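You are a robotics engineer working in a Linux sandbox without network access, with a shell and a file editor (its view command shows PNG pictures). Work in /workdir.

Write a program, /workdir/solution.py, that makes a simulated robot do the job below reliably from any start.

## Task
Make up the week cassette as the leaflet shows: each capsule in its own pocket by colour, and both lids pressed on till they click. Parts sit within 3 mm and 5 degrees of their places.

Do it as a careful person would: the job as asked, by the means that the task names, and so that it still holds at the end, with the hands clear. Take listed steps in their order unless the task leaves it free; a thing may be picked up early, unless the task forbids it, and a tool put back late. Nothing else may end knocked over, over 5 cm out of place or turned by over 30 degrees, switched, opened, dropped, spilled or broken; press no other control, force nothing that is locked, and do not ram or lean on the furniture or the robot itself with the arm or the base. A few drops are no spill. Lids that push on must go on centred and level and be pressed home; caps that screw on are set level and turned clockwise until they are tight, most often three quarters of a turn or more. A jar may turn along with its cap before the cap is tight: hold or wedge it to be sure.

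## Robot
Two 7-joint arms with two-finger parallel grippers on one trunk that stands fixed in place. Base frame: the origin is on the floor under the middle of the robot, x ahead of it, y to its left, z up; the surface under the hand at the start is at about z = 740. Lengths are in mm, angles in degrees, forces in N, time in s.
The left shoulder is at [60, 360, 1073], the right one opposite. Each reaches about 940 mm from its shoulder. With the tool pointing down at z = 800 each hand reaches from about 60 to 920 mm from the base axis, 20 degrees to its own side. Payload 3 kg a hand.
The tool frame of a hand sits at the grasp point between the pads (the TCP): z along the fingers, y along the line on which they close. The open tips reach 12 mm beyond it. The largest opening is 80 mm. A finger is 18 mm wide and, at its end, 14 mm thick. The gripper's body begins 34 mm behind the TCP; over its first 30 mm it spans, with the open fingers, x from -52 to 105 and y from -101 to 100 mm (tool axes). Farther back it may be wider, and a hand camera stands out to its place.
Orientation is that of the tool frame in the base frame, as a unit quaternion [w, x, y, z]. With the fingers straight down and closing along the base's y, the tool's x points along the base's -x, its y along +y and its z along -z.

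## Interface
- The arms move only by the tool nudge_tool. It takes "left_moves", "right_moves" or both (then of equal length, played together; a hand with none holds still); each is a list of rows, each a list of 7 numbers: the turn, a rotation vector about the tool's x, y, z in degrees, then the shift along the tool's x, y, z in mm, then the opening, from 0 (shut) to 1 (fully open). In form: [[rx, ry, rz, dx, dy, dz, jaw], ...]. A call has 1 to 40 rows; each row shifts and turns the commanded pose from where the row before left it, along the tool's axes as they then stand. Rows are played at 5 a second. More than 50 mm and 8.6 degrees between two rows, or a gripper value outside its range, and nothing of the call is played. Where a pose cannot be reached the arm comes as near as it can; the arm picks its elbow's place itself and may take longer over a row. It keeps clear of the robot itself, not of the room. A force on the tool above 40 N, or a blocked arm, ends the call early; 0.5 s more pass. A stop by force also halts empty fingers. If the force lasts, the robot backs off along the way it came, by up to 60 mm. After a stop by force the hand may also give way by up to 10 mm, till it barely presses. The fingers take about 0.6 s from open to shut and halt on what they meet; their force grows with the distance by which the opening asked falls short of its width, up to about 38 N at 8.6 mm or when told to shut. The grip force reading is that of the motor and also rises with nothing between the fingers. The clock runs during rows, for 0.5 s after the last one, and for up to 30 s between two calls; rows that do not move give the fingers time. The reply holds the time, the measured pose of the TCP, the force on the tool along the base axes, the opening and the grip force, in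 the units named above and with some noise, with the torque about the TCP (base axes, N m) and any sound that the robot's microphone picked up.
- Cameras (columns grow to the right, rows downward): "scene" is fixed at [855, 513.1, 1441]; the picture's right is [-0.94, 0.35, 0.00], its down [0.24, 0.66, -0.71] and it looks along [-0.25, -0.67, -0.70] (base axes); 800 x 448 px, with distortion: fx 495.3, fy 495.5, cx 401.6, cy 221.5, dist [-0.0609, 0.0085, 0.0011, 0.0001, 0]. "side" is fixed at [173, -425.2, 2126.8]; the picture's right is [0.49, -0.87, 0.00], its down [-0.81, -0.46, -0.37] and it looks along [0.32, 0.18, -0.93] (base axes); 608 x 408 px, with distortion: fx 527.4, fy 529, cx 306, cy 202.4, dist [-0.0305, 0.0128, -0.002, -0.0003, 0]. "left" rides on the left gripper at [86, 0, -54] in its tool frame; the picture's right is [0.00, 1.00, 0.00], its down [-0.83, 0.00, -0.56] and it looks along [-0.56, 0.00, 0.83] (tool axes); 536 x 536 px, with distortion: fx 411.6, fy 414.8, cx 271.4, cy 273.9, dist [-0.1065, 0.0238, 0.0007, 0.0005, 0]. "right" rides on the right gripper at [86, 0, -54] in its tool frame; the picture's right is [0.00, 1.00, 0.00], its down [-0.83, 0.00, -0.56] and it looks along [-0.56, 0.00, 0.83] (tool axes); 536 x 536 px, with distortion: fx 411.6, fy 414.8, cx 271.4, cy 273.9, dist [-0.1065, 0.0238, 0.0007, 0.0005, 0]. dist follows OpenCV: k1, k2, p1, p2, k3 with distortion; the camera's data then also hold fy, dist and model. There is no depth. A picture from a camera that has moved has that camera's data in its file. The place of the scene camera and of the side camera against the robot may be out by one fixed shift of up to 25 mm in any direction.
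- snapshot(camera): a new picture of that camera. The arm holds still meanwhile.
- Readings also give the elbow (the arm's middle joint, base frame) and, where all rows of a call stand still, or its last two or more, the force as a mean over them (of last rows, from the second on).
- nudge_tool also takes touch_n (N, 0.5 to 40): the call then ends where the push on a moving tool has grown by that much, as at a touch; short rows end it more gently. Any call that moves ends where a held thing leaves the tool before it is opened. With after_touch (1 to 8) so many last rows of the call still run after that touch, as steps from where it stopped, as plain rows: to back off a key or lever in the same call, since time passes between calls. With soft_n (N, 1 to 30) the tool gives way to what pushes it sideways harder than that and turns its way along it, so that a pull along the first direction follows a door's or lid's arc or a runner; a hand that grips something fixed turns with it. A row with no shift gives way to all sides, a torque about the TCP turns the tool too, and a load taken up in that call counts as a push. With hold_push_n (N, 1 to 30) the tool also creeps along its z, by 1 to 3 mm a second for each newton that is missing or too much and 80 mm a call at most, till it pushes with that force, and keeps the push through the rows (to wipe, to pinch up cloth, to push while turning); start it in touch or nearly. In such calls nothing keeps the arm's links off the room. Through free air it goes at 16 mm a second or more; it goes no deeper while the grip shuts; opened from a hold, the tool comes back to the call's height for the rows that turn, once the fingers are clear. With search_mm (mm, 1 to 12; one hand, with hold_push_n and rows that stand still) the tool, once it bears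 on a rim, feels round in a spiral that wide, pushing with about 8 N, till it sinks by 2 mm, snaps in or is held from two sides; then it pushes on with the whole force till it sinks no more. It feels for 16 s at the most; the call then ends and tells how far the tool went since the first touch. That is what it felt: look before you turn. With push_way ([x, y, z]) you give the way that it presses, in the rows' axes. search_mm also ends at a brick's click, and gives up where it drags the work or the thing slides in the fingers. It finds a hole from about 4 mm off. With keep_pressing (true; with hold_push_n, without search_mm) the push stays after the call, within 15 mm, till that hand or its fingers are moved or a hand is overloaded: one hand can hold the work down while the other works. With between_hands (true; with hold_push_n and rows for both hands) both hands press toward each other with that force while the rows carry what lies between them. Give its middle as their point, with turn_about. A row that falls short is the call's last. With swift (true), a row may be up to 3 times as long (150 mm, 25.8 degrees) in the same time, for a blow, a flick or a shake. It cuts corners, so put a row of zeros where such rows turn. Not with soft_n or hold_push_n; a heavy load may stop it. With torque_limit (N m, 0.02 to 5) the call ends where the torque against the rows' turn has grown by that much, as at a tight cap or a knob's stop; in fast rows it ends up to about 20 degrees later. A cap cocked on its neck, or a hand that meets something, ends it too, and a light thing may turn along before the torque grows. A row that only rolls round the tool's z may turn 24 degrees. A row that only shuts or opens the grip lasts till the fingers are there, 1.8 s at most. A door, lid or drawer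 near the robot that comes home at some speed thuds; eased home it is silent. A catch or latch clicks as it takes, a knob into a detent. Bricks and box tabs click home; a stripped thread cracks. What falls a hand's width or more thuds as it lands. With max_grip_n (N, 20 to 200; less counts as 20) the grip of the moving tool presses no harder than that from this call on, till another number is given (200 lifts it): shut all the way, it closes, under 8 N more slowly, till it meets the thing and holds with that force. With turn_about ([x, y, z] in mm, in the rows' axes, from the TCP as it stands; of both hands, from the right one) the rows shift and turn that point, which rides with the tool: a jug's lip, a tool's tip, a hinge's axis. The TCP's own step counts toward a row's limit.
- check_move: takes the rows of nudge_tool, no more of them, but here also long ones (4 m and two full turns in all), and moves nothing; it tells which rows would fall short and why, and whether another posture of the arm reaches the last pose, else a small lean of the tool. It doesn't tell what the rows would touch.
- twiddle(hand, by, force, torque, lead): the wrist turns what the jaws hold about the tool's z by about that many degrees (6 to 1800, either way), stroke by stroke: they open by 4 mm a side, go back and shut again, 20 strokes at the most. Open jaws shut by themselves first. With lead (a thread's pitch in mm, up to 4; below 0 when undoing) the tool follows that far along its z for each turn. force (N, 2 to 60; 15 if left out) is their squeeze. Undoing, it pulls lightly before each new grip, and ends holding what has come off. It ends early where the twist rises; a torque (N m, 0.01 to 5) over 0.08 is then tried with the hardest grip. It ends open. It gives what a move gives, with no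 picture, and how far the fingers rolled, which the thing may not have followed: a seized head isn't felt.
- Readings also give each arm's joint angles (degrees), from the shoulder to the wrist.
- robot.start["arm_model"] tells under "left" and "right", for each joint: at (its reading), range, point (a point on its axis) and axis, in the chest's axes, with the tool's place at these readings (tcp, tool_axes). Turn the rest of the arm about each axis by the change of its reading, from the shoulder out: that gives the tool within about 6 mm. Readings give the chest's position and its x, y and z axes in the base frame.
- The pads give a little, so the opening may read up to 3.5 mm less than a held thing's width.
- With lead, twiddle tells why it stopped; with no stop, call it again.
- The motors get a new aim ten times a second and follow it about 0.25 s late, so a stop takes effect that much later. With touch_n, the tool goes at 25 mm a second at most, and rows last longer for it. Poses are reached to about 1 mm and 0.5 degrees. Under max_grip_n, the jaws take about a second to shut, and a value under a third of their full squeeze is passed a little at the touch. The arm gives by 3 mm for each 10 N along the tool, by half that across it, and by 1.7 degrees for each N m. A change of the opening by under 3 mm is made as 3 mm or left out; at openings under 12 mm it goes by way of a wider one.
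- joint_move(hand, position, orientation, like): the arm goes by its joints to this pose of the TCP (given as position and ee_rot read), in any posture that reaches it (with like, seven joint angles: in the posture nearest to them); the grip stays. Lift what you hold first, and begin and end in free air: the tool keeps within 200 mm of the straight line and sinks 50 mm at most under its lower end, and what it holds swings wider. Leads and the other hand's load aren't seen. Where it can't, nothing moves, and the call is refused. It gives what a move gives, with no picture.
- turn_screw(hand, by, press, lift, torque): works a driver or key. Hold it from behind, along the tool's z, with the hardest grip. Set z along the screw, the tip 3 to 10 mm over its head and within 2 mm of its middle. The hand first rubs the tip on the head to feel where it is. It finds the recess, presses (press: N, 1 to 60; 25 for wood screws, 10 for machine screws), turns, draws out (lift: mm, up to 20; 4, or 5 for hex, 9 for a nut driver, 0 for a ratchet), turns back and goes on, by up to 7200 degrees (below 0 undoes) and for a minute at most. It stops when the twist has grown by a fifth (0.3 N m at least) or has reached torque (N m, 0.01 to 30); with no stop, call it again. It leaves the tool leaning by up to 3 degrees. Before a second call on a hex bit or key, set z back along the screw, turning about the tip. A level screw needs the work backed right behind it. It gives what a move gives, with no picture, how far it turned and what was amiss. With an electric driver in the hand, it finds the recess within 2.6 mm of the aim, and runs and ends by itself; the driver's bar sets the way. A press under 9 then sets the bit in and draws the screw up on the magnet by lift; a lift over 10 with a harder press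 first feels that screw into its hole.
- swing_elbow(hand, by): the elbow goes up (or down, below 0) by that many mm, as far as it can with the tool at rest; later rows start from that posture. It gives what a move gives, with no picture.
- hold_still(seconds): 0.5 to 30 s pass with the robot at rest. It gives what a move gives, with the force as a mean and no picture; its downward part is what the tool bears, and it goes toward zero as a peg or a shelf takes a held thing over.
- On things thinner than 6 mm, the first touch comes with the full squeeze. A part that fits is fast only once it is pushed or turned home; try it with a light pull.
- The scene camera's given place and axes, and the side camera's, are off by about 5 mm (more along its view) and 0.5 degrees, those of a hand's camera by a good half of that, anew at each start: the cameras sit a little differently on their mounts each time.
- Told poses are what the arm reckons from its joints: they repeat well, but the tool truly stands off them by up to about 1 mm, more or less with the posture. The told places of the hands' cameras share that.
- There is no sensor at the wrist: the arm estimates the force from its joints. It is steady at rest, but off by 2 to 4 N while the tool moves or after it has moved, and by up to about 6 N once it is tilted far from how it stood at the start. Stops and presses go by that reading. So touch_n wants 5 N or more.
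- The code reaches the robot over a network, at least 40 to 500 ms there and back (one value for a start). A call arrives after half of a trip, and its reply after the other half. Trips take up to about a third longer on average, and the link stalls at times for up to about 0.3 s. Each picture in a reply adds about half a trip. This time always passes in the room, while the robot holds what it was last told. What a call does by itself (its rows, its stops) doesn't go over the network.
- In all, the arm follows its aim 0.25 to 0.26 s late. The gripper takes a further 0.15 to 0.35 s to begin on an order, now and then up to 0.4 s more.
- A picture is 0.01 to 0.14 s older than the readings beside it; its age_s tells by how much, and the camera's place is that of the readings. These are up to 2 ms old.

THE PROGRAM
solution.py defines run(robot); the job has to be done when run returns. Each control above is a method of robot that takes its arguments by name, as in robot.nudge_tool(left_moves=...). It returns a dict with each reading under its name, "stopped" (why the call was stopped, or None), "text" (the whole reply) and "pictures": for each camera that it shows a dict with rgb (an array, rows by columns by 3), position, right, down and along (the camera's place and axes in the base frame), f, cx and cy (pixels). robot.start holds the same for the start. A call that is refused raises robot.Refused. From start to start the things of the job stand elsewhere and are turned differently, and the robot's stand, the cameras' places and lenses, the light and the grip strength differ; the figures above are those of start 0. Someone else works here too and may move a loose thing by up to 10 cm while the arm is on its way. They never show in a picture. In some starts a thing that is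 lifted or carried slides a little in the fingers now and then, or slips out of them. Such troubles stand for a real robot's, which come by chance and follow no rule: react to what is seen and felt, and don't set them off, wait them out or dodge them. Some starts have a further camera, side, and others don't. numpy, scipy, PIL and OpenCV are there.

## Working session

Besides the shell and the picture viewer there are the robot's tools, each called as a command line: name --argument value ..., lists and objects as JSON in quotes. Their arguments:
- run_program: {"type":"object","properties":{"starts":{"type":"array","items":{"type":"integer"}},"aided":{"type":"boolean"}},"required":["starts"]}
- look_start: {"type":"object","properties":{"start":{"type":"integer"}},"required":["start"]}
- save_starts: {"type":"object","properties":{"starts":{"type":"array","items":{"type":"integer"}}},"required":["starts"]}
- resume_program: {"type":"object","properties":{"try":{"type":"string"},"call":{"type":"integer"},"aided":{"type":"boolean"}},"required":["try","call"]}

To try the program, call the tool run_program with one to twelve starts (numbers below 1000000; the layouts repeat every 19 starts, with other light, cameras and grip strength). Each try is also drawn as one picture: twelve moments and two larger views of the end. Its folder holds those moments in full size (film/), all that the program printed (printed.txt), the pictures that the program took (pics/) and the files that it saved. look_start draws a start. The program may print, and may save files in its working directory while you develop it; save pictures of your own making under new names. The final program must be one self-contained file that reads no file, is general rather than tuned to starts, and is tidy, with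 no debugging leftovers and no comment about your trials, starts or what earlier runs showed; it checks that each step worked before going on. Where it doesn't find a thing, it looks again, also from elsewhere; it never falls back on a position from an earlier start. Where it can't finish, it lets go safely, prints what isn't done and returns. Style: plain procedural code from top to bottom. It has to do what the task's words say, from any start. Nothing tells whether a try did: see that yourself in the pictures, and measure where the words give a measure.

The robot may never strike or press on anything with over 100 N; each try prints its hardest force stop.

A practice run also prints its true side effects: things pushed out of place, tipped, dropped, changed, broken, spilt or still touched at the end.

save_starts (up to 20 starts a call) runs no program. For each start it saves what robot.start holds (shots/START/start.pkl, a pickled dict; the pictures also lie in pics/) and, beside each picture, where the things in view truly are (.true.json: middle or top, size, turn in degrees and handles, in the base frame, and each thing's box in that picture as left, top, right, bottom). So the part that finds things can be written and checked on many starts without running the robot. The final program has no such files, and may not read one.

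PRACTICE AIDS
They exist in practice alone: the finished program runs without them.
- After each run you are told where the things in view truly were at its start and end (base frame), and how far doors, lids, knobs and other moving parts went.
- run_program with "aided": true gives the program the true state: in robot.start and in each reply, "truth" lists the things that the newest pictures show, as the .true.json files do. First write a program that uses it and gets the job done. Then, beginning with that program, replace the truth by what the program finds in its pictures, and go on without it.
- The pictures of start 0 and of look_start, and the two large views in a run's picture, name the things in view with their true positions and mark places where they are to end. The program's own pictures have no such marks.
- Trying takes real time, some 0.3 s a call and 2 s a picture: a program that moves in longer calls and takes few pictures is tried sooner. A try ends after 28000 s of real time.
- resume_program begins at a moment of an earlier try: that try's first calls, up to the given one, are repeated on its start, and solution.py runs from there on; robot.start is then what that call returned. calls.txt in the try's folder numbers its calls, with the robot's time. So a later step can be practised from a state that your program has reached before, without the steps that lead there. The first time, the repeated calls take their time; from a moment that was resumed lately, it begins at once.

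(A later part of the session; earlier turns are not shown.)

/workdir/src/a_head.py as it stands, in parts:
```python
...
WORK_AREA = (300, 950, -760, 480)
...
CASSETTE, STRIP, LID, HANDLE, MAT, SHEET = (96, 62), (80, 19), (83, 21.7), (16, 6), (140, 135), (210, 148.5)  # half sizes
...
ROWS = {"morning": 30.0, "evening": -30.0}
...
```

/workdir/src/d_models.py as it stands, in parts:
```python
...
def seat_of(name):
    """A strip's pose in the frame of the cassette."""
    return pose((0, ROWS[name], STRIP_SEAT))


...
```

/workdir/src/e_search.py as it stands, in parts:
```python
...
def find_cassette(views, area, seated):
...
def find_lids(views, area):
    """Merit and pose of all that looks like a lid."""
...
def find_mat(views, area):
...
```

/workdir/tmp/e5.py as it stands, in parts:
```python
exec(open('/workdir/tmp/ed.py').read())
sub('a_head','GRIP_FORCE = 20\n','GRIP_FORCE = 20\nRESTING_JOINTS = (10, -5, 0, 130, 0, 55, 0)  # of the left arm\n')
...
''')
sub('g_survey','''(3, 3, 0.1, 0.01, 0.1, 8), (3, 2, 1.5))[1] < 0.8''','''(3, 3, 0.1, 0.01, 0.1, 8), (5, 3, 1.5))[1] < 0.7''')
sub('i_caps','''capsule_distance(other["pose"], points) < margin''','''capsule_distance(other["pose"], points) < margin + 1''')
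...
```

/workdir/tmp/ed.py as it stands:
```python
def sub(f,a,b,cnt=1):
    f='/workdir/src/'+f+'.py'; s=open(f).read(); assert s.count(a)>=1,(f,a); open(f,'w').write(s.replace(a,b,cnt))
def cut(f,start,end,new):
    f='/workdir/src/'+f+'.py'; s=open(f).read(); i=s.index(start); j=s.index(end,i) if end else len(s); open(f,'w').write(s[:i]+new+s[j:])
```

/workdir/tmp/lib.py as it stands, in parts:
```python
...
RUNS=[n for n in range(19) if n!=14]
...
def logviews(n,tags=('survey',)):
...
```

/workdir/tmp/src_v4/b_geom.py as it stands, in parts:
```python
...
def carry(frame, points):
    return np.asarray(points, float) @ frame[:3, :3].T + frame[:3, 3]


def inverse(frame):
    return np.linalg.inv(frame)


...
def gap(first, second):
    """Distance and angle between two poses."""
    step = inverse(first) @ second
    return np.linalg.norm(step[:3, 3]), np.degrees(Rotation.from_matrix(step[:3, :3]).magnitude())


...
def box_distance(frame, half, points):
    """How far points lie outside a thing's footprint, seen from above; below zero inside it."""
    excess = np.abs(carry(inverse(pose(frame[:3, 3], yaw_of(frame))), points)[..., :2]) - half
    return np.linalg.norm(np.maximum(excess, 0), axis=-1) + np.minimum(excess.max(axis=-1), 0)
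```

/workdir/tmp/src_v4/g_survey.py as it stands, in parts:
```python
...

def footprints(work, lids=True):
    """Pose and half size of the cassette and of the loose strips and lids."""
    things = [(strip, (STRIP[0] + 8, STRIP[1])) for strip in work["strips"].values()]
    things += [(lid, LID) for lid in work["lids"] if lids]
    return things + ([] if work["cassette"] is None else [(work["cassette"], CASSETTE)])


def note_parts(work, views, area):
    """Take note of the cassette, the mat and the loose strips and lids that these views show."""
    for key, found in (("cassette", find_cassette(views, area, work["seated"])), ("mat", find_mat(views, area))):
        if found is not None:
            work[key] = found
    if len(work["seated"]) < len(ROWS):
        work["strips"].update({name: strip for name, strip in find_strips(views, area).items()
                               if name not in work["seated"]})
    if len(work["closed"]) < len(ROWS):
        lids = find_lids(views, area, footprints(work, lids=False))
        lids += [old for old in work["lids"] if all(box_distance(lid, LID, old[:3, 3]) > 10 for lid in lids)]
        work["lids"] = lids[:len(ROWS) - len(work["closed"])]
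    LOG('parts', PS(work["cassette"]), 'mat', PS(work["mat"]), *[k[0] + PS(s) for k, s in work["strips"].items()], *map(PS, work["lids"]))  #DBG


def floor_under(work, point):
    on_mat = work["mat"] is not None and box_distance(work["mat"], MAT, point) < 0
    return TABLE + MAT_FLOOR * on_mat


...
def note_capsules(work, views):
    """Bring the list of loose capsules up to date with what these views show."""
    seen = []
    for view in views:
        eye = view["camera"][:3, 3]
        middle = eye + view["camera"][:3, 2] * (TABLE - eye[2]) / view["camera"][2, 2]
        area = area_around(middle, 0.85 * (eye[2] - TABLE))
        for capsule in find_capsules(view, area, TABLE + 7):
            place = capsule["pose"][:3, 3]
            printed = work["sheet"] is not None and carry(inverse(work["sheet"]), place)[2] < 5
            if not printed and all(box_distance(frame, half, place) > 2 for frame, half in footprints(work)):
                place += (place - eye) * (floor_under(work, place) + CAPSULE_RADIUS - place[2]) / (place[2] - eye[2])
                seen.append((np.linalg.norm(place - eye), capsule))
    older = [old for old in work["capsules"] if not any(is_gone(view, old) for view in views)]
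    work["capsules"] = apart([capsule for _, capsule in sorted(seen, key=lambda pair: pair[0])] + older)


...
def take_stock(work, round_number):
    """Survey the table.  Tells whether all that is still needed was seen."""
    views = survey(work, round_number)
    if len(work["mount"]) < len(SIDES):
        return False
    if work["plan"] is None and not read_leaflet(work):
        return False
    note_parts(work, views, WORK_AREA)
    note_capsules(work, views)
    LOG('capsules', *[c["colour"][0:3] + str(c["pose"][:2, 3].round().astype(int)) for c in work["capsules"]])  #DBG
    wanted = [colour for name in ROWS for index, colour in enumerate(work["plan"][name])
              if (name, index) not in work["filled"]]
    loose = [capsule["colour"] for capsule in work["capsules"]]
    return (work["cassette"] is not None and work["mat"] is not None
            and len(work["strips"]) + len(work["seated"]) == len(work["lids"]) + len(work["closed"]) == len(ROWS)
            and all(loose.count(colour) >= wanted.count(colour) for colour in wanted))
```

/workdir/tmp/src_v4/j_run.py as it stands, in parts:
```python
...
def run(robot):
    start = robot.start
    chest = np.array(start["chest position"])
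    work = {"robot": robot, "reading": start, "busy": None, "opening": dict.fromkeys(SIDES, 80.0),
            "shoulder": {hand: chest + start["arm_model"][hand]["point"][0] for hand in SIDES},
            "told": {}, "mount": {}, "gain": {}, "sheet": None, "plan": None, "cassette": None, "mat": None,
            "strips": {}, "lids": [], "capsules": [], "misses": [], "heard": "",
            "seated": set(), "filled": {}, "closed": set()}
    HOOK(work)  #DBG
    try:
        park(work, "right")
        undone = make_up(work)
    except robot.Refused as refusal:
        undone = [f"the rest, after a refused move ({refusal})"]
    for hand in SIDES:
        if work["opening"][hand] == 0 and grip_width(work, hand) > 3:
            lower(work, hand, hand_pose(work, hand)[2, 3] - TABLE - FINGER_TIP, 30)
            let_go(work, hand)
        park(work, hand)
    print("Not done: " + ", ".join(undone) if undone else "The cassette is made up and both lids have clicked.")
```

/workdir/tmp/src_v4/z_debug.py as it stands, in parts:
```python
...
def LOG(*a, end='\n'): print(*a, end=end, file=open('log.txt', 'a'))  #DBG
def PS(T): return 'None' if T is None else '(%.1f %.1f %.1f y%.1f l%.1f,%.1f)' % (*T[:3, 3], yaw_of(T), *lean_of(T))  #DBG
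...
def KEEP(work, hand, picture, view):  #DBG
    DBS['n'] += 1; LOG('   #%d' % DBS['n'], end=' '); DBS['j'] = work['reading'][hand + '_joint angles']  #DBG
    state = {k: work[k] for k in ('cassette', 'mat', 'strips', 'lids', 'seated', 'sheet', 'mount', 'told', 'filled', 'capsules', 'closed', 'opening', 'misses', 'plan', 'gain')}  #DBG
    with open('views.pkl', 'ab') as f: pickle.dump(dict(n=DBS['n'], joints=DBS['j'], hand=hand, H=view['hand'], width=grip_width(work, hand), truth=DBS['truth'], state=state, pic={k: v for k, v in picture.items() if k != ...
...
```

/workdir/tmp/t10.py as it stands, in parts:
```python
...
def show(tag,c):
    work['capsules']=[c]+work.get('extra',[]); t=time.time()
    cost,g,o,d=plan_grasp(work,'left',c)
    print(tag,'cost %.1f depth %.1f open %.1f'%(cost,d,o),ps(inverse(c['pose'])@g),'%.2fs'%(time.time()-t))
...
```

```bash
cd /workdir; cat src/i_caps.py; cat tmp/build.py tmp/lib.py tmp/dev.py tmp/ed.py
```

```text
# ---------------------------------------------------------------- capsules

def capsule_distance(frame, points):
    """How far points lie from a capsule's skin, seen from above."""
    return box_distance(frame, (CAPSULE_CORE, 0), points) - CAPSULE_RADIUS


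def ground_height(work, points, skip, margin=1.4):
    """The height of the highest thing at or right beside each point; the capsule skip is left out."""
    height = np.full(points.shape[:-1], TABLE)
    if work["mat"] is not None:
        distance = box_distance(work["mat"], np.subtract(MAT, 10), points) - 10
        height[distance < margin] = TABLE + RIM_HEIGHT
        height[distance < -RIM_WIDTH - margin] = TABLE + MAT_FLOOR
    boxes = footprints(work) + [(work["cassette"] @ seat_of(name), STRIP) for name in work["seated"]]
    boxes += [(raised(lid, HANDLE_HEIGHT), HANDLE) for lid in work["lids"]]
    for frame, half in boxes:
        height = np.maximum(height, np.where(box_distance(frame, half, points) < margin, frame[2, 3], 0))
    low, high = points.reshape(-1, 3).min(axis=0) - 20, points.reshape(-1, 3).max(axis=0) + 20
    for other in work["capsules"]:
        if other is not skip and np.all((low < other["pose"][:3, 3])[:2] & (other["pose"][:3, 3] < high)[:2]):
            near = capsule_distance(other["pose"], points) < margin + 1
            height = np.maximum(height, np.where(near, other["pose"][2, 3] + CAPSULE_RADIUS, 0))
    return height


def finger_soles(shut, opening):
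    """Points of the fingers' ends on their way between two openings, in the frame of the hand."""
    reach = np.linspace(shut / 2, opening / 2 + FINGER_THICKNESS, 9)
    return grid(np.linspace(-0.5, 0.5, 5) * FINGER_WIDTH, np.concatenate([reach, -reach]), -FINGER_TIP)


def plan_grasp(work, hand, capsule, near_yaw=None):
    """The best way to take a capsule past the rim and its neighbours: by its sides and deep, where there is room.

    Returns its cost, the hand's pose, the opening and how far the tips reach under the capsule's middle.
    """
    centre, options = capsule["pose"][:3, 3], []
    misses = [yaw_of(miss) for other, miss in work["misses"] if other == hand and np.linalg.norm(miss[:2, 3] - centre[:2]) < 12]
    for turn in range(-75, 105, 15):
        extent = 2 * (CAPSULE_RADIUS + CAPSULE_CORE * abs(np.sin(np.radians(turn))))
        for yaw in yaw_of(capsule["pose"]) + turn + np.array([0, 180]):
            if near_yaw is not None and abs(wrap(yaw - near_yaw)) > 20:
                continue
            base_cost = TURN_COSTS[abs(turn) // 15] + sum(2 + 3 * (abs(wrap(miss - yaw, 180)) < 35) for miss in misses)
            for lean in leanings(work, hand, capsule["pose"]):
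                frame = pose(centre, yaw, lean) @ pose((0, 0, FINGER_TIP))
                cost = base_cost + strain(work, hand, raised(frame, -3))
                for play_room in (4.5, 2.5) if cost < np.inf else ():
                    shifts = grid((0, 3, -3, 6, -6), (0, play_room - 2, 2 - play_room), 0)
                    opening = extent + 2 * play_room
                    soles = carry(frame, finger_soles(extent, opening) + shifts[:, None])
                    options.append((cost + (4.5 - play_room) / 2, frame, opening, shifts, soles))
    if not options:
        return np.inf, None, 0, 0
    soles = np.array([option[4] for option in options])
    clearance = 0.6 - 0.4 * min(len(misses), 2)
    depths = np.minimum((soles[..., 2] - ground_height(work, soles, capsule)).min(axis=2) - clearance, 3.8)
    costs = np.array([cost + shifts[:, 0] ** 2 / 12 + np.abs(shifts[:, 1]) / 3 for cost, _, _, shifts, _ in options])
    costs += np.minimum(2.5 * (3.8 - depths) ** 2, 10 - depths) + 20 * np.minimum(depths, 0) ** 2
    best, place = np.unravel_index(np.argmin(costs), costs.shape)
    _, frame, opening, shifts, _ = options[best]
    depth = depths[best, place]
    return costs[best, place], frame @ pose(shifts[place] - depth * UP), opening, depth


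def plan_release(work, hand, held, place, yaws):
    """The cost and the pose of a hand that holds the capsule over a place, along one of the yaws, tips just clear."""
    options = []
    for yaw in yaws:
        for lean in leanings(work, hand, place):
            frame = pose((0, 0, 0), yaw - yaw_of(held), lean)
            lowest = carry(frame, finger_soles(0, 34))[:, 2].min()
            frame[:3, 3] = place[:3, 3] - carry(frame, held[:3, 3]) * (1, 1, 0) - lowest * UP
            options.append((strain(work, hand, frame), frame))
    return min(options, key=lambda option: option[0])


def pocket_pose(work, name, index):
    return work["cassette"] @ seat_of(name) @ pose((POCKETS[index], 0, 0), 90)


def plan_filling(work, hand, held, name, index):
    pocket = raised(pocket_pose(work, name, index), 1.5)
    return plan_release(work, hand, held, pocket, yaw_of(pocket) + np.array([0, 180]))


def forget(work, capsule):
    work["capsules"] = [other for other in work["capsules"] if other is not capsule]


def close_in_on(work, hand, capsule):
    """Bring the hand over a capsule, looking twice on the way.  Returns the capsule as seen from there, or None."""
    work["opening"][hand] = 40
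    if not travel(work, hand, raised(plan_grasp(work, hand, capsule)[1], 70)):
        return None
    first = look(work, hand)
    note_capsules(work, [first])
    alike = [other for other in work["capsules"] if other["colour"] == capsule["colour"]
             and np.linalg.norm(other["pose"][:2, 3] - capsule["pose"][:2, 3]) < 12]
    if not alike:
        LOG('capsule not there', PS(capsule["pose"]))  #DBG
        return None
    capsule = alike[0]
    _, grasp, work["opening"][hand], _ = plan_grasp(work, hand, capsule)
    if grasp is None or not move(work, hand, raised(grasp, 70), raised(grasp, 24)):
        return None
    second = look(work, hand)
    frame, share, _ = fit_outline([first, second], capsule_outline, capsule["pose"], (3, 3, 1, 0.01, 3, 8), (3, 1.5, 1))
    LOG('capsule', hand, capsule["colour"], PS(frame), round(share, 2), TRUE(work, 'capsule', frame))  #DBG
    if share < 0.7:
        forget(work, capsule)
        return None
    if abs(frame[2, 3] - capsule["pose"][2, 3]) < 1.8:
        frame = pose((*frame[:2, 3], capsule["pose"][2, 3]), yaw_of(frame))
        frame, _, _ = fit_outline([second], capsule_outline, frame, (3, 3, 0.01, 0.01, 0.01, 8), (2, 1.5, 1))
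    capsule["pose"] = frame
    return capsule


def pick_capsule(work, hand, capsule):
    """Take up the capsule under the hand.  Returns its pose in the hand, or None."""
    _, grasp, opening, depth = plan_grasp(work, hand, capsule, yaw_of(hand_pose(work, hand)))
    if grasp is None:
        return None
    LOG('  grasp', PS(inverse(capsule["pose"]) @ grasp), 'open', round(opening, 1), 'depth', round(depth, 1))  #DBG
    work["opening"][hand] = opening
    if not move(work, hand, raised(grasp, 13)) or not settle(work, hand, raised(grasp, 13), 0.7):
        return None
    touched = lower(work, hand, hand_pose(work, hand)[2, 3] - grasp[2, 3], 5)
    if not touched and 0.4 < hand_pose(work, hand)[2, 3] - grasp[2, 3] < 1.6:
        lower(work, hand, hand_pose(work, hand)[2, 3] - grasp[2, 3], 5)
    held = inverse(hand_pose(work, hand)) @ capsule["pose"]
    LOG('  held', PS(held), end=' ')  #DBG
    if hand_pose(work, hand)[2, 3] > grasp[2, 3] + 1.5:
        LOG('STOPPED HIGH')  #DBG
        return None
    set_fingers(work, hand, 0)
    LOG(grip_width(work, hand))  #DBG
    if not (holds_capsule(work, hand) and rise(work, hand, max(TABLE + 55, grasp[2, 3] + 20)) and holds_capsule(work, hand)):
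        set_fingers(work, hand, opening)
        return None
    forget(work, capsule)
    yaw = 0.0 if grip_width(work, hand) < 13 else wrap(yaw_of(held), 180)
    return pose((held[0, 3], 0, held[2, 3]), yaw, lean_of(held))


def holds_capsule(work, hand):
    return work["opening"][hand] == 0 and 6.5 < grip_width(work, hand) < 27


def let_go(work, hand):
    set_fingers(work, hand, grip_width(work, hand) + 9)


def lay_down(work, hand, held, colour):
    """Lay the held capsule on a free place that both arms reach with ease.  Tells whether it got there."""
    spots = grid(np.arange(430, 700, 10), np.arange(-120, 200, 10), 0)
    around = ground_height(work, spots[:, None] + grid(*[np.arange(-32, 33, 4)] * 2, 0), None, 3.0)
    reach = np.max([np.linalg.norm((spots - shoulder)[:, :2], axis=1) for shoulder in work["shoulder"].values()], axis=0)
    costs = np.linalg.norm((spots - hand_pose(work, hand)[:3, 3])[:, :2], axis=1) + 10 * np.maximum(reach - 735, 0)
    best = np.argmin(costs + 1e4 * (np.ptp(around, axis=1) > 0) + 1e4 * (around[:, 0] > TABLE + MAT_FLOOR))
    place = pose(spots[best] + around[best, 0] * UP)
    _, goal = plan_release(work, hand, held, place, np.arange(-20, 21, 10))
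    goal = raised(goal, max(0.9, place[2, 3] + CAPSULE_RADIUS + 0.2 - (goal @ held)[2, 3]))
    move(work, hand, *way_round(work, hand, raised(goal, TABLE + 55 - goal[2, 3])), raised(goal, 13))
    arrived = holds_capsule(work, hand)
    if arrived:
        lower(work, hand, hand_pose(work, hand)[2, 3] - goal[2, 3], 5)
        frame = hand_pose(work, hand) @ held
        work["capsules"].append({"pose": pose((*frame[:2, 3], place[2, 3] + CAPSULE_RADIUS), yaw_of(frame)),
                                 "colour": colour})
    let_go(work, hand)
    rise(work, hand, TABLE + 70)
    return arrived


def way_round(work, hand, goal):
    """The shortest way to a pose that keeps a capsule from passing over the cassette, as far as that can be done."""
    x, y, z = carry(inverse(work["cassette"]), goal[:3, 3])
    end, side = np.add(CASSETTE, 16) * (1, np.sign(y))
    detours = [[], [(x, side)]]
    for sign in (1, -1):
        detours += [[(sign * end, side)], [(sign * end, side), (x, side)], [(sign * end, -side), (sign * end, side)],
                    [(sign * end, -side), (sign * end, side), (x, side)]]
    options = []
    for detour in detours:
        way = [shifted(goal, carry(work["cassette"], (*point, z)) - goal[:3, 3]) for point in detour] + [goal]
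        corners = np.array([frame[:3, 3] for frame in [hand_pose(work, hand)] + way])
        points = np.linspace(corners[:-1], corners[1:], 50)
        risk = 1 + 15 * (box_distance(work["cassette"], CASSETTE, points) < 10)
        length = np.sum(risk.mean(axis=0) * np.linalg.norm(np.diff(corners, axis=0), axis=1))
        options.append((length + 40 * sum(strain(work, hand, frame) for frame in way[:-1]), way))
    return min(options, key=lambda option: option[0])[1]


def drop_in(work, hand, held, name, index):
    """Carry the held capsule to its pocket and let it go there."""
    for attempt in range(3):
        cost, goal = plan_filling(work, hand, held, name, index)
        if cost == np.inf or not move(work, hand, *way_round(work, hand, raised(goal, 22))) or not holds_capsule(work, hand):
            return
        view = look(work, hand)
        if not track_cassette(work, [hiding(view, carry(view["hand"] @ held, grid((-16, 16), (-6, 6), (-6, 6))))]):
            return
        frame, share, _ = fit_outline([from_hand(dict(view, free=view["whole"]))], capsule_outline, held,
                                      (3, 0.3, 0.7, 0.01, 3, 3), (3.5, 2, 1))
        LOG('  in hand', PS(frame), round(share, 2))  #DBG
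        if share < 0.7 or np.linalg.norm(lean_of(frame)) > 20:
            return
        held = frame
        cost, goal = plan_filling(work, hand, held, name, index)
        if cost == np.inf or not move(work, hand, raised(goal, 7)):
            return
        if settle(work, hand, raised(goal, 7), 0.9) and holds_capsule(work, hand):
            lower(work, hand, hand_pose(work, hand)[2, 3] - goal[2, 3], 4)
            let_go(work, hand)
            return


def view_pocket(work, hand, name, index):
    """A close view of a pocket, with the cassette's place brought up to date; None if the cassette is not found."""
    for attempt in range(3):
        pocket = pocket_pose(work, name, index)
        stands = [pocket @ pose(yaw=yaw) @ pose((ahead, 0, height), 0, (0, tip))
                  for ahead, height, tip in ((35, 40, 0), (15, 55, 0), (0, 76, 0), (-15, 55, -15)) for yaw in (0, 180)]
        travel(work, hand, min(stands, key=lambda stand: strain(work, hand, stand) + stand[2, 3] / 15))
        view = look(work, hand)
        if track_cassette(work, [view]):
            return view
        if not find_cassette_again(work, hand):
            break
    return None


def pocket_content(work, view, name, index):
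    """The colour of the capsule that lies in a pocket, "empty", or None where that is not clear."""
    pocket = pocket_pose(work, name, index)
    inside = colour_at([view], carry(pocket, grid(np.arange(-6, 7, 2), (-2, -1, 0, 1, 2), CAPSULE_SEAT + 2)))
    ground = colour_at([view], carry(pocket, grid(np.arange(-10, 11, 4), (-11, 11), 0)))
    if inside is None or ground is None:
        return None
    LOG('  pocket', name, index, np.log(inside / inside[1]), capsule_colour(inside, ground), REL(work, pocket))  #DBG
    return "empty" if hue_of(inside) == name else capsule_colour(inside, ground)


def pocket_skew(work, view, name, index):
    """By how much the capsule in a pocket is turned from it; None if it is not seen lying on the pocket's floor."""
    seat = raised(pocket_pose(work, name, index), CAPSULE_SEAT)
    frame, share, _ = fit_outline([view], capsule_outline, seat, (2, 1, 0.1, 0.01, 0.01, 0.01), (3, 1.5, 1))
    LOG('  skew', capsule_skew(view, frame), PS(inverse(seat) @ frame), round(share, 2))  #DBG
    return capsule_skew(view, frame) if share > 0.5 else None


def plan_stroke(work, hand, name, index):
    """A pose in which an edge of the shut fingers lies along a pocket's capsule, and the way across it from there."""
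    options = []
    for yaw in (0, 180):
        pocket = pocket_pose(work, name, index) @ pose(yaw=yaw)
        for side in (1, -1):
            frame = pocket @ pose((0, 6.5 * side, -3), 0, (-20 * side, 0)) @ pose((0, -FINGER_THICKNESS * side, FINGER_TIP))
            options.append((strain(work, hand, frame), frame, -side * pocket[:3, 1]))
    return min(options, key=lambda option: option[0])


def straighten(work, name, index):
    """Roll a capsule that lies askew against its pocket's side till it lies straight."""
    hand = min(SIDES, key=lambda hand: plan_stroke(work, hand, name, index)[0] + 2 * (hand != work["busy"]))
    for stroke in range(5):
        view = view_pocket(work, hand, name, index)
        skew = None if view is None else pocket_skew(work, view, name, index)
        cost, frame, across = plan_stroke(work, hand, name, index)
        if skew is None or abs(skew) < 3 or cost == np.inf:
            return
        set_fingers(work, hand, 0)
        if travel(work, hand, raised(frame, 9)) and settle(work, hand, raised(frame, 9), 0.5) and lower(work, hand, 13, 13, 7):
            axes = (hand_pose(work, hand) @ TOOL_AXES)[:3, :3].T
            play(work, hand, [[0, 0, 0, *(axes @ step)] for step in [-UP] + [across] * 6])
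        rise(work, hand, TABLE + 70)
        work["opening"][hand] = 18


def choose_capsule(work, name, index):
    """The hand and the capsule to go on with, and whether that hand also reaches the pocket."""
    filling = {hand: plan_filling(work, hand, pose((0, 0, -9)), name, index)[0] for hand in SIDES}
    options = []
    for capsule in work["capsules"]:
        if capsule["colour"] == work["plan"][name][index]:
            for hand in SIDES:
                direct = filling[hand] <= max(5, min(filling.values()))
                cost = plan_grasp(work, hand, capsule)[0] + (filling[hand] if direct else 12) + 2 * (hand != work["busy"])
                cost += max(0, box_distance(work["mat"], MAT, capsule["pose"][:3, 3]) - 150) / 5
                if cost < np.inf:
                    options.append((cost, hand, capsule, direct))
    return min(options, key=lambda option: option[0])[1:] if options else None


def bring_capsule(work, name, index):
    """Take a capsule of the pocket's colour there, or to a place from which that is easier.  False after a mishap."""
    choice = choose_capsule(work, name, index)
    if choice is None:
        return False
    hand, capsule, direct = choice
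    place = capsule["pose"][:3, 3]
    capsule = close_in_on(work, hand, capsule)
    held = None if capsule is None else pick_capsule(work, hand, capsule)
    if held is None:
        work["misses"].append((hand, pose(place, yaw_of(hand_pose(work, hand)))))
        return False
    if not direct or FINGER_TIP + held[2, 3] < 2 or grip_width(work, hand) > 13:
        return lay_down(work, hand, held, capsule["colour"])
    drop_in(work, hand, held, name, index)
    if holds_capsule(work, hand):
        lay_down(work, hand, held, capsule["colour"])
        return False
    view = view_pocket(work, hand, name, index)
    content = None if view is None else pocket_content(work, view, name, index)
    if content in ("empty", None):
        return False
    work["filled"][name, index] = content
    skew = pocket_skew(work, view, name, index)
    if skew is None or abs(skew) > 3:
        straighten(work, name, index)
    return True


def fill_pocket(work, name, index):
    """Go on till a capsule lies in the pocket; after each mishap the whole table is looked over anew."""
    mishaps = 0
    for attempt in range(20):
        if (name, index) in work["filled"] or mishaps > 7:
            break
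        if not bring_capsule(work, name, index):
            LOG('MISHAP')  #DBG
            mishaps += 1
            take_stock(work, mishaps)
            check_pockets(work)


def check_pockets(work):
    """Look into all pockets and note what lies in them."""
    hand = min(SIDES, key=lambda hand: plan_filling(work, hand, pose((0, 0, -9)), "morning", 3)[0])
    work["opening"][hand] = 80
    for name in ROWS:
        for middle, indices in ((1, (0, 1, 2)), (4, (3, 4, 5, 6))):
            view = view_pocket(work, hand, name, middle)
            for index in indices if view is not None else ():
                content = pocket_content(work, view, name, index)
                if content == "empty":
                    work["filled"].pop((name, index), None)
                elif content:
                    work["filled"][name, index] = content
import sys,glob
debug='debug' in sys.argv
out=[a for a in sys.argv[1:] if a.endswith('.py')]
txt=''.join(open(f).read() for f in sorted(glob.glob('/workdir/src/*.py')))
if not debug: txt=''.join(l for l in txt.splitlines(True) if not l.rstrip().endswith('#DBG'))
for a in sys.argv[1:]:
    if a.startswith('slips='): txt+='SLIPS.update(dict(%s))\n'%a[6:]
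while '\n\n\n\n' in txt: txt=txt.replace('\n\n\n\n','\n\n\n')
open(out[0] if out else '/workdir/solution.py','w').write(txt.rstrip()+'\n')
import glob,pickle,json,os,sys,time
for _f in sorted(glob.glob('/workdir/src/*.py')): exec(compile(open(_f).read(),_f,'exec'))
np.set_printoptions(suppress=True,precision=2,linewidth=170)
def save(n,im): cv2.imwrite(n,np.ascontiguousarray(im[:,:,::-1]))
def told_tool(r,h):
    q=r[h+'_ee_rot']; T=pose(r[h+'_position']); T[:3,:3]=Rotation.from_quat([*q[1:],q[0]]).as_matrix(); return T@TOOL_AXES
def loadlog(n):
    return pickle.load(open(f'/workdir/runs/00{5 if n<10 else 6}_start{n}/log.pkl','rb'))
RUNS=[n for n in range(19) if n!=14]
def meanpose(Ts):
    T=pose(np.mean([t[:3,3] for t in Ts],0)); T[:3,:3]=Rotation.from_matrix([t[:3,:3] for t in Ts]).mean().as_matrix(); return T
def loadpic(f):
    p=json.load(open(f[:-4]+'.json')); p={k:(np.array(v) if isinstance(v,list) else v) for k,v in p.items()}; p['rgb']=cv2.imread(f)[:,:,::-1].copy(); return p
def overlay(view,items,sc=2,gamma=.7,mask=True):
    im=(255*(view["rgb"]/260.)**gamma).astype(np.uint8)
    if mask: im[view['free']==0,2]=200
    im=cv2.resize(im,None,fx=sc,fy=sc,interpolation=cv2.INTER_CUBIC)
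    for P,col in items:
        for uv in project(view,P): cv2.circle(im,tuple(int(round(v*16)) for v in (uv+.5)*sc-.5),16,col,-1,cv2.LINE_AA,4)
    return im[::-1,::-1]
def opts(view,outline,T): return carry(T,outline(carry(inverse(T),view['camera'][:3,3]))[:,:3])
SC=[]
def logviews(n,tags=('survey',)):
    G=loadlog(n); M=pickle.load(open('/workdir/tmp/mounts.pkl','rb')); V=[]
    gain={h:find_gain([e['pic'] for e in G['log'] if e['tag']=='survey' and e['hand']==h],M[n,h][1],80) for h in SIDES}
    for e in G['log']:
        if e['tag'] in tags:
            told,mount=M[n,e['hand']]; V.append(hiding_fingers(make_view(e['pic'],camera_pose(e['pic'])@inverse(told),mount,gain[e['hand']]),e['r'][e['hand']+'_width']))
    T={}
    for e in [G['start']]+G['log']:
        for t in e['truth']: T[t['name'],tuple(t['centre'])]=t
    return V,list(T.values())
def ps(T): return '(%.1f %.1f %.1f y%.1f l%.1f,%.1f)'%(*T[:3,3],yaw_of(T),*lean_of(T))
def mosaic(V,area,step,z):
    P=plane_points(area,step,z); out=np.zeros(P.shape,np.uint8); best=np.zeros(P.shape[:2])
    for v in V:
        px=project(v,P); w=sample(v['free'],px,cv2.INTER_NEAREST)/np.linalg.norm(P-v['camera'][:3,3],axis=2)
        m=w>best; out[m]=sample(v['rgb'],px)[m]; best=np.maximum(best,w)
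    return out
def up(im): return np.ascontiguousarray(im.transpose(1,0,2)[::-1,::-1])
def loadviews(run):
    out={}
    f=open(sorted(glob.glob(f'/workdir/runs/{run}*/views.pkl')+glob.glob(f'/workdir/runs/{run}/views.pkl'),key=len)[0],'rb')
    while True:
        try: e=pickle.load(f)
        except EOFError: break
        out[e['n']]=e
    if 'gain' not in out[1]['state']:
        g={}
        for h in SIDES:
            es=[e for e in out.values() if e['hand']==h][:3]
            if es: g[h]=find_gain([dict(e['pic'],rgb=cv2.imdecode(e['png'],cv2.IMREAD_COLOR)) for e in es],es[0]['state']['mount'][h],es[0]['width']) if es[0]['width']>70 else np.ones(3)
        for e in out.values(): e['state']['gain']=g
    return out
def mkview(e):
    pic=dict(e['pic'],rgb=cv2.imdecode(e['png'],cv2.IMREAD_COLOR))
    v=make_view(pic,e['H'],e['state']['mount'][e['hand']],e['state']['gain'][e['hand']])
    return dict(hiding_fingers(v,e['width']),whole=v['free'])
# usage: dev.py RUN VIEW driver.py  -> solution.py that resumes with the state of that view; prints the call number
import sys,base64,subprocess
exec(open('/workdir/tmp/lib.py').read())
run,n,drv=sys.argv[1],int(sys.argv[2]),sys.argv[3]
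e=loadviews(run)[n]; st=dict(e['state'])
calls=[l.split()[0] for l in open(f'/workdir/runs/{run}/calls.txt') if 'snapshot' in l]
def lit(o):
    if isinstance(o,np.ndarray): return 'np.array(%r)'%o.tolist()
    if isinstance(o,dict): return '{'+','.join(f'{k!r}:{lit(v)}' for k,v in o.items())+'}'
    if isinstance(o,(list,tuple)): return ('[%s]' if isinstance(o,list) else '(%s,)')%','.join(map(lit,o))
    return repr(o) if not isinstance(o,np.generic) else repr(o.item())
subprocess.run(['python3','/workdir/tmp/build.py','debug'])
open('/workdir/solution.py','a').write(f'''

def run(robot):
    work = dict(robot=robot, reading=robot.start, busy={e['hand']!r}, opening={{h: robot.start[h + '_width'] for h in SIDES}}, capsules=[], misses=[], closed=set(), heard='',
                shoulder={{h: np.array([60., 360. * SIDES[h], 1073.]) for h in SIDES}},
                plan={{'morning': 'green red green red green white white'.split(), 'evening': 'black white black red black green black'.split()}})
    work.update({lit(st)})
    HOOK(work)
    drive(work, {e['hand']!r})

'''+open(drv).read())
print('resume',run,'call',calls[n-1],'hand',e['hand'])
def sub(f,a,b,cnt=1):
    f='/workdir/src/'+f+'.py'; s=open(f).read(); assert s.count(a)>=1,(f,a); open(f,'w').write(s.replace(a,b,cnt))
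def cut(f,start,end,new):
    f='/workdir/src/'+f+'.py'; s=open(f).read(); i=s.index(start); j=s.index(end,i) if end else len(s); open(f,'w').write(s[:i]+new+s[j:])
```

```bash
cd /workdir; cat > tmp/e1.py <<'EOF'
exec(open('/workdir/tmp/ed.py').read())
cut('g_survey','def note_parts(','def floor_under(','''def is_printed(work, point):
    """Whether a thing that seems to lie at this place is only a picture on the leaflet."""
    return carry(inverse(work["sheet"]), point)[2] < 5


def note_parts(work, views):
    """Take note of the cassette, the mat and the loose strips and lids that these views show."""
    for key, found in (("cassette", find_cassette(views, WORK_AREA, work["seated"])), ("mat", find_mat(views, WORK_AREA))):
        if found is not None:
            work[key] = found
    if work["cassette"] is None:
        return
    for name in [name for name in ROWS if name not in work["seated"]]:
        for finder in (find_strip, find_tipped_strip):
            strip = finder(views, WORK_AREA, name)
            if strip is not None and not is_printed(work, strip[:3, 3]):
                work["strips"][name] = strip
                break
    lids = []
    for merit, lid in find_lids(views, WORK_AREA):
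        place = lid[:3, 3]
        is_on = any(gap(work["cassette"] @ seat_of(name), lid)[0] < 15 for name in work["closed"])
        if not is_on and not is_printed(work, place):
            lids.append((merit - 0.1 * sum(box_distance(miss, LID, place) < 0 for miss in work["doubts"]), lid))
    LOG('lids', *['%.2f' % m + PS(l) for m, l in lids])  #DBG
    work["lids"] = [lid for _, lid in sorted(lids, key=merit_of, reverse=True)[:len(ROWS) - len(work["closed"])]]
    LOG('parts', PS(work["cassette"]), 'mat', PS(work["mat"]), *[k[0] + PS(s) for k, s in work["strips"].items()], *map(PS, work["lids"]))  #DBG


''')
sub('g_survey','''            printed = work["sheet"] is not None and carry(inverse(work["sheet"]), place)[2] < 5
            if not printed and all(''','''            if not is_printed(work, place) and all(''')
sub('g_survey','note_parts(work, views, WORK_AREA)','note_parts(work, views)')
sub('g_survey','''def footprints(work, lids=True):''','def footprints(work):')
sub('g_survey','for lid in work["lids"] if lids]','for lid in work["lids"]]')
sub('j_run','"misses": [], ','"misses": [], "doubts": [], ')
sub('z_debug',"'misses', ","'misses', 'doubts', ")
EOF
python3 tmp/e1.py; cat > tmp/h1.py <<'EOF'
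exec(open('/workdir/tmp/lib.py').read())
for n in RUNS:
    V,T=logviews(n)
    d={}
    for t in T: d[t['name']]=t
    print(n, *['%s(%d %d y%d)'%(k[:9],*t['centre'][:2],t['yaw']) for k,t in d.items() if 'capsule' not in k])
EOF
python3 tmp/h1.py; grep -h "^leaflet\|#.*leaflet" runs/01[5-7]*/log.txt | cut -c1-60; grep -h "parts" runs/017*/log.txt | cut -c1-260 | awk 'NR%3==1' | head -12
```

```text
0 week cass(663 -188 y-128) morning s(565 -492 y-83) evening s(633 -484 y-83)
1 week cass(618 -96 y158) morning s(423 -302 y-106) evening s(640 -367 y-88)
2 week cass(681 -155 y-66) morning s(429 -335 y106) evening s(631 -421 y-90)
3 week cass(643 -177 y-100) morning s(441 -377 y88) evening s(637 -501 y-92)
4 week cass(656 -113 y163) morning s(561 -366 y-92) evening s(629 -369 y-92)
5 week cass(693 -38 y2) morning s(615 -303 y-86) evening s(683 -298 y-86)
6 week cass(665 -183 y-152) morning s(463 -428 y-100) evening s(674 -458 y-103)
7 week cass(676 -114 y159) morning s(450 -265 y119) evening s(649 -376 y-90)
8 week cass(600 -214 y176) morning s(550 -454 y-98) evening s(618 -464 y-98)
9 week cass(616 -265 y-92) morning s(594 -558 y-92) evening s(650 -569 y-89)
10 week cass(608 -145 y179) morning s(574 -487 y-84) evening s(639 -455 y-86)
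11 week cass(694 -201 y-102) morning s(624 -483 y-91) evening s(681 -463 y-92)
12 week cass(621 -258 y14) morning s(568 -590 y-85) evening s(636 -584 y-85)
13 week cass(608 -149 y-30) morning s(548 -434 y-95) evening s(616 -440 y-95)
15 week cass(695 -74 y-34) morning s(598 -330 y-97) evening s(666 -339 y-97)
16 week cass(643 -121 y83) morning s(438 -298 y115) evening s(631 -371 y-90)
17 week cass(708 -140 y-179) morning s(510 -499 y101) evening s(692 -415 y-93)
18 week cass(652 -243 y148) morning s(488 -477 y94) evening s(681 -508 y-89)
   #4    #5    #6    #7    #8    #9    #10    #11 leaflet [ 
   #4    #5    #6    #7    #8    #9    #10    #11 leaflet [ 
   #4    #5    #6    #7    #8    #9    #10    #11 leaflet [ 
   #4    #5    #6    #7    #8    #9    #10    #11 leaflet [8
   #4    #5    #6    #7    #8    #9    #10    #11 leaflet [ 
   #4    #5    #6    #7    #8    #9    #10    #11 leaflet [8
   #4    #5    #6    #7    #8    #9    #10    #11 leaflet [ 
   #4    #5    #6    #7    #8    #9    #10    #11 leaflet [ 
   #4    #5    #6    #7    #8    #9    #10    #11 leaflet [ 
   #4    #5    #6    #7    #8    #9    #10    #11 leaflet [ 
   #4    #5    #6    #7    #8    #9    #10    #11 leaflet [ 
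   #4    #5    #6    #7    #8    #9    #10    #11 leaflet [ 
   #4    #5    #6    #7    #8    #9    #10    #11 leaflet [ 
   #4    #5    #6    #7    #8    #9    #10    #11 leaflet [8
   #4    #5    #6    #7    #8    #9    #10    #11 leaflet [8
   #4    #5    #6    #7    #8    #9    #10    #11 leaflet [ 
   #4    #5    #6    #7    #8    #9    #10    #11 leaflet [ 
   #4    #5    #6    #7    #8    #9    #10    #11 leaflet [ 
   #4    #5    #6    #7    #8    #9    #10    #11 leaflet [8
   #4    #5    #6    #7    #8    #9    #10    #11 leaflet [ 
   #4    #5    #6    #7    #8    #9    #10    #11 leaflet [ 
parts (664.5 -188.6 755.2 y-127.7 l0.0,-0.2) mat (680.6 76.2 748.2 y-0.6 l-0.0,0.0) m(566.7 -496.5 762.2 y96.8 l0.0,-0.5) e(634.0 -488.6 762.7 y96.7 l-0.0,-0.7) (778.4 -463.2 753.4 y98.2 l-0.6,2.3) (702.7 -480.1 754.5 y96.7 l-0.1,0.6)
   #19    #20    #21    #22    #23    #24    #25    #26    #27 parts (618.4 -95.9 754.1 y158.0 l-0.1,0.0) mat (671.5 196.7 748.0 y2.8 l0.0,0.0) e(639.5 -2.2 758.2 y162.0 l-0.2,0.2) (780.4 -365.4 752.0 y92.4 l0.0,1.9) (709.2 -367.6 753.4 y92.5 l0.2,0.8)
parts (707.8 -141.3 754.0 y-178.6 l-0.1,-0.1) mat (710.5 141.8 748.1 y177.5 l0.0,0.0) e(691.0 -420.2 762.8 y86.9 l-0.1,-0.4) m(508.9 -496.2 758.8 y100.8 l0.0,0.4) (762.0 -423.7 752.4 y86.8 l-0.1,0.7) (832.8 -427.8 751.7 y86.8 l-0.0,1.0)
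parts (680.9 -155.6 754.0 y-65.7 l-0.0,0.0) mat (660.6 144.1 748.1 y5.1 l0.0,0.0) m(427.6 -331.7 758.3 y105.6 l-0.0,-0.1) e(630.7 -424.8 762.4 y90.0 l0.1,-0.2) (771.9 -424.7 751.4 y90.1 l0.1,1.6) (700.5 -424.2 752.8 y90.0 l0.0,0.5)
   #16    #17    #18    #19    #20    #21    #22    #23    #24 parts (644.0 -177.5 754.8 y-99.7 l-0.0,-0.1) mat (668.7 93.2 748.0 y0.2 l-0.0,0.0) e(489.5 -419.8 762.8 y108.1 l0.1,-0.3) m(617.0 -172.6 760.5 y64.9 l-0.3,0.3) (777.3 -509.8 753.4 y88.3 l-0.1,1.9) 
parts (600.3 -214.2 754.0 y176.2 l-0.0,-0.1) mat (664.2 124.0 748.2 y-0.0 l-0.0,0.0) e(616.8 -467.6 762.0 y81.7 l0.2,-0.3) m(549.2 -457.7 762.5 y81.4 l-0.3,-0.1) (755.3 -488.4 752.3 y81.5 l-0.1,0.6) (692.7 -437.1 752.5 y76.6 l-0.0,0.2)
   #16    #17    #18    #19    #20    #21    #22    #23    #24 parts (616.5 -280.9 755.4 y-91.8 l-0.0,-0.0) mat (665.8 73.1 748.2 y-0.2 l0.0,0.0) e(539.6 -567.5 763.9 y81.9 l-0.4,-0.5) (804.3 -571.2 751.4 y87.6 l-0.0,0.5) (719.5 -549.7 755.0 y93.5 l-0.1,0.4)
```

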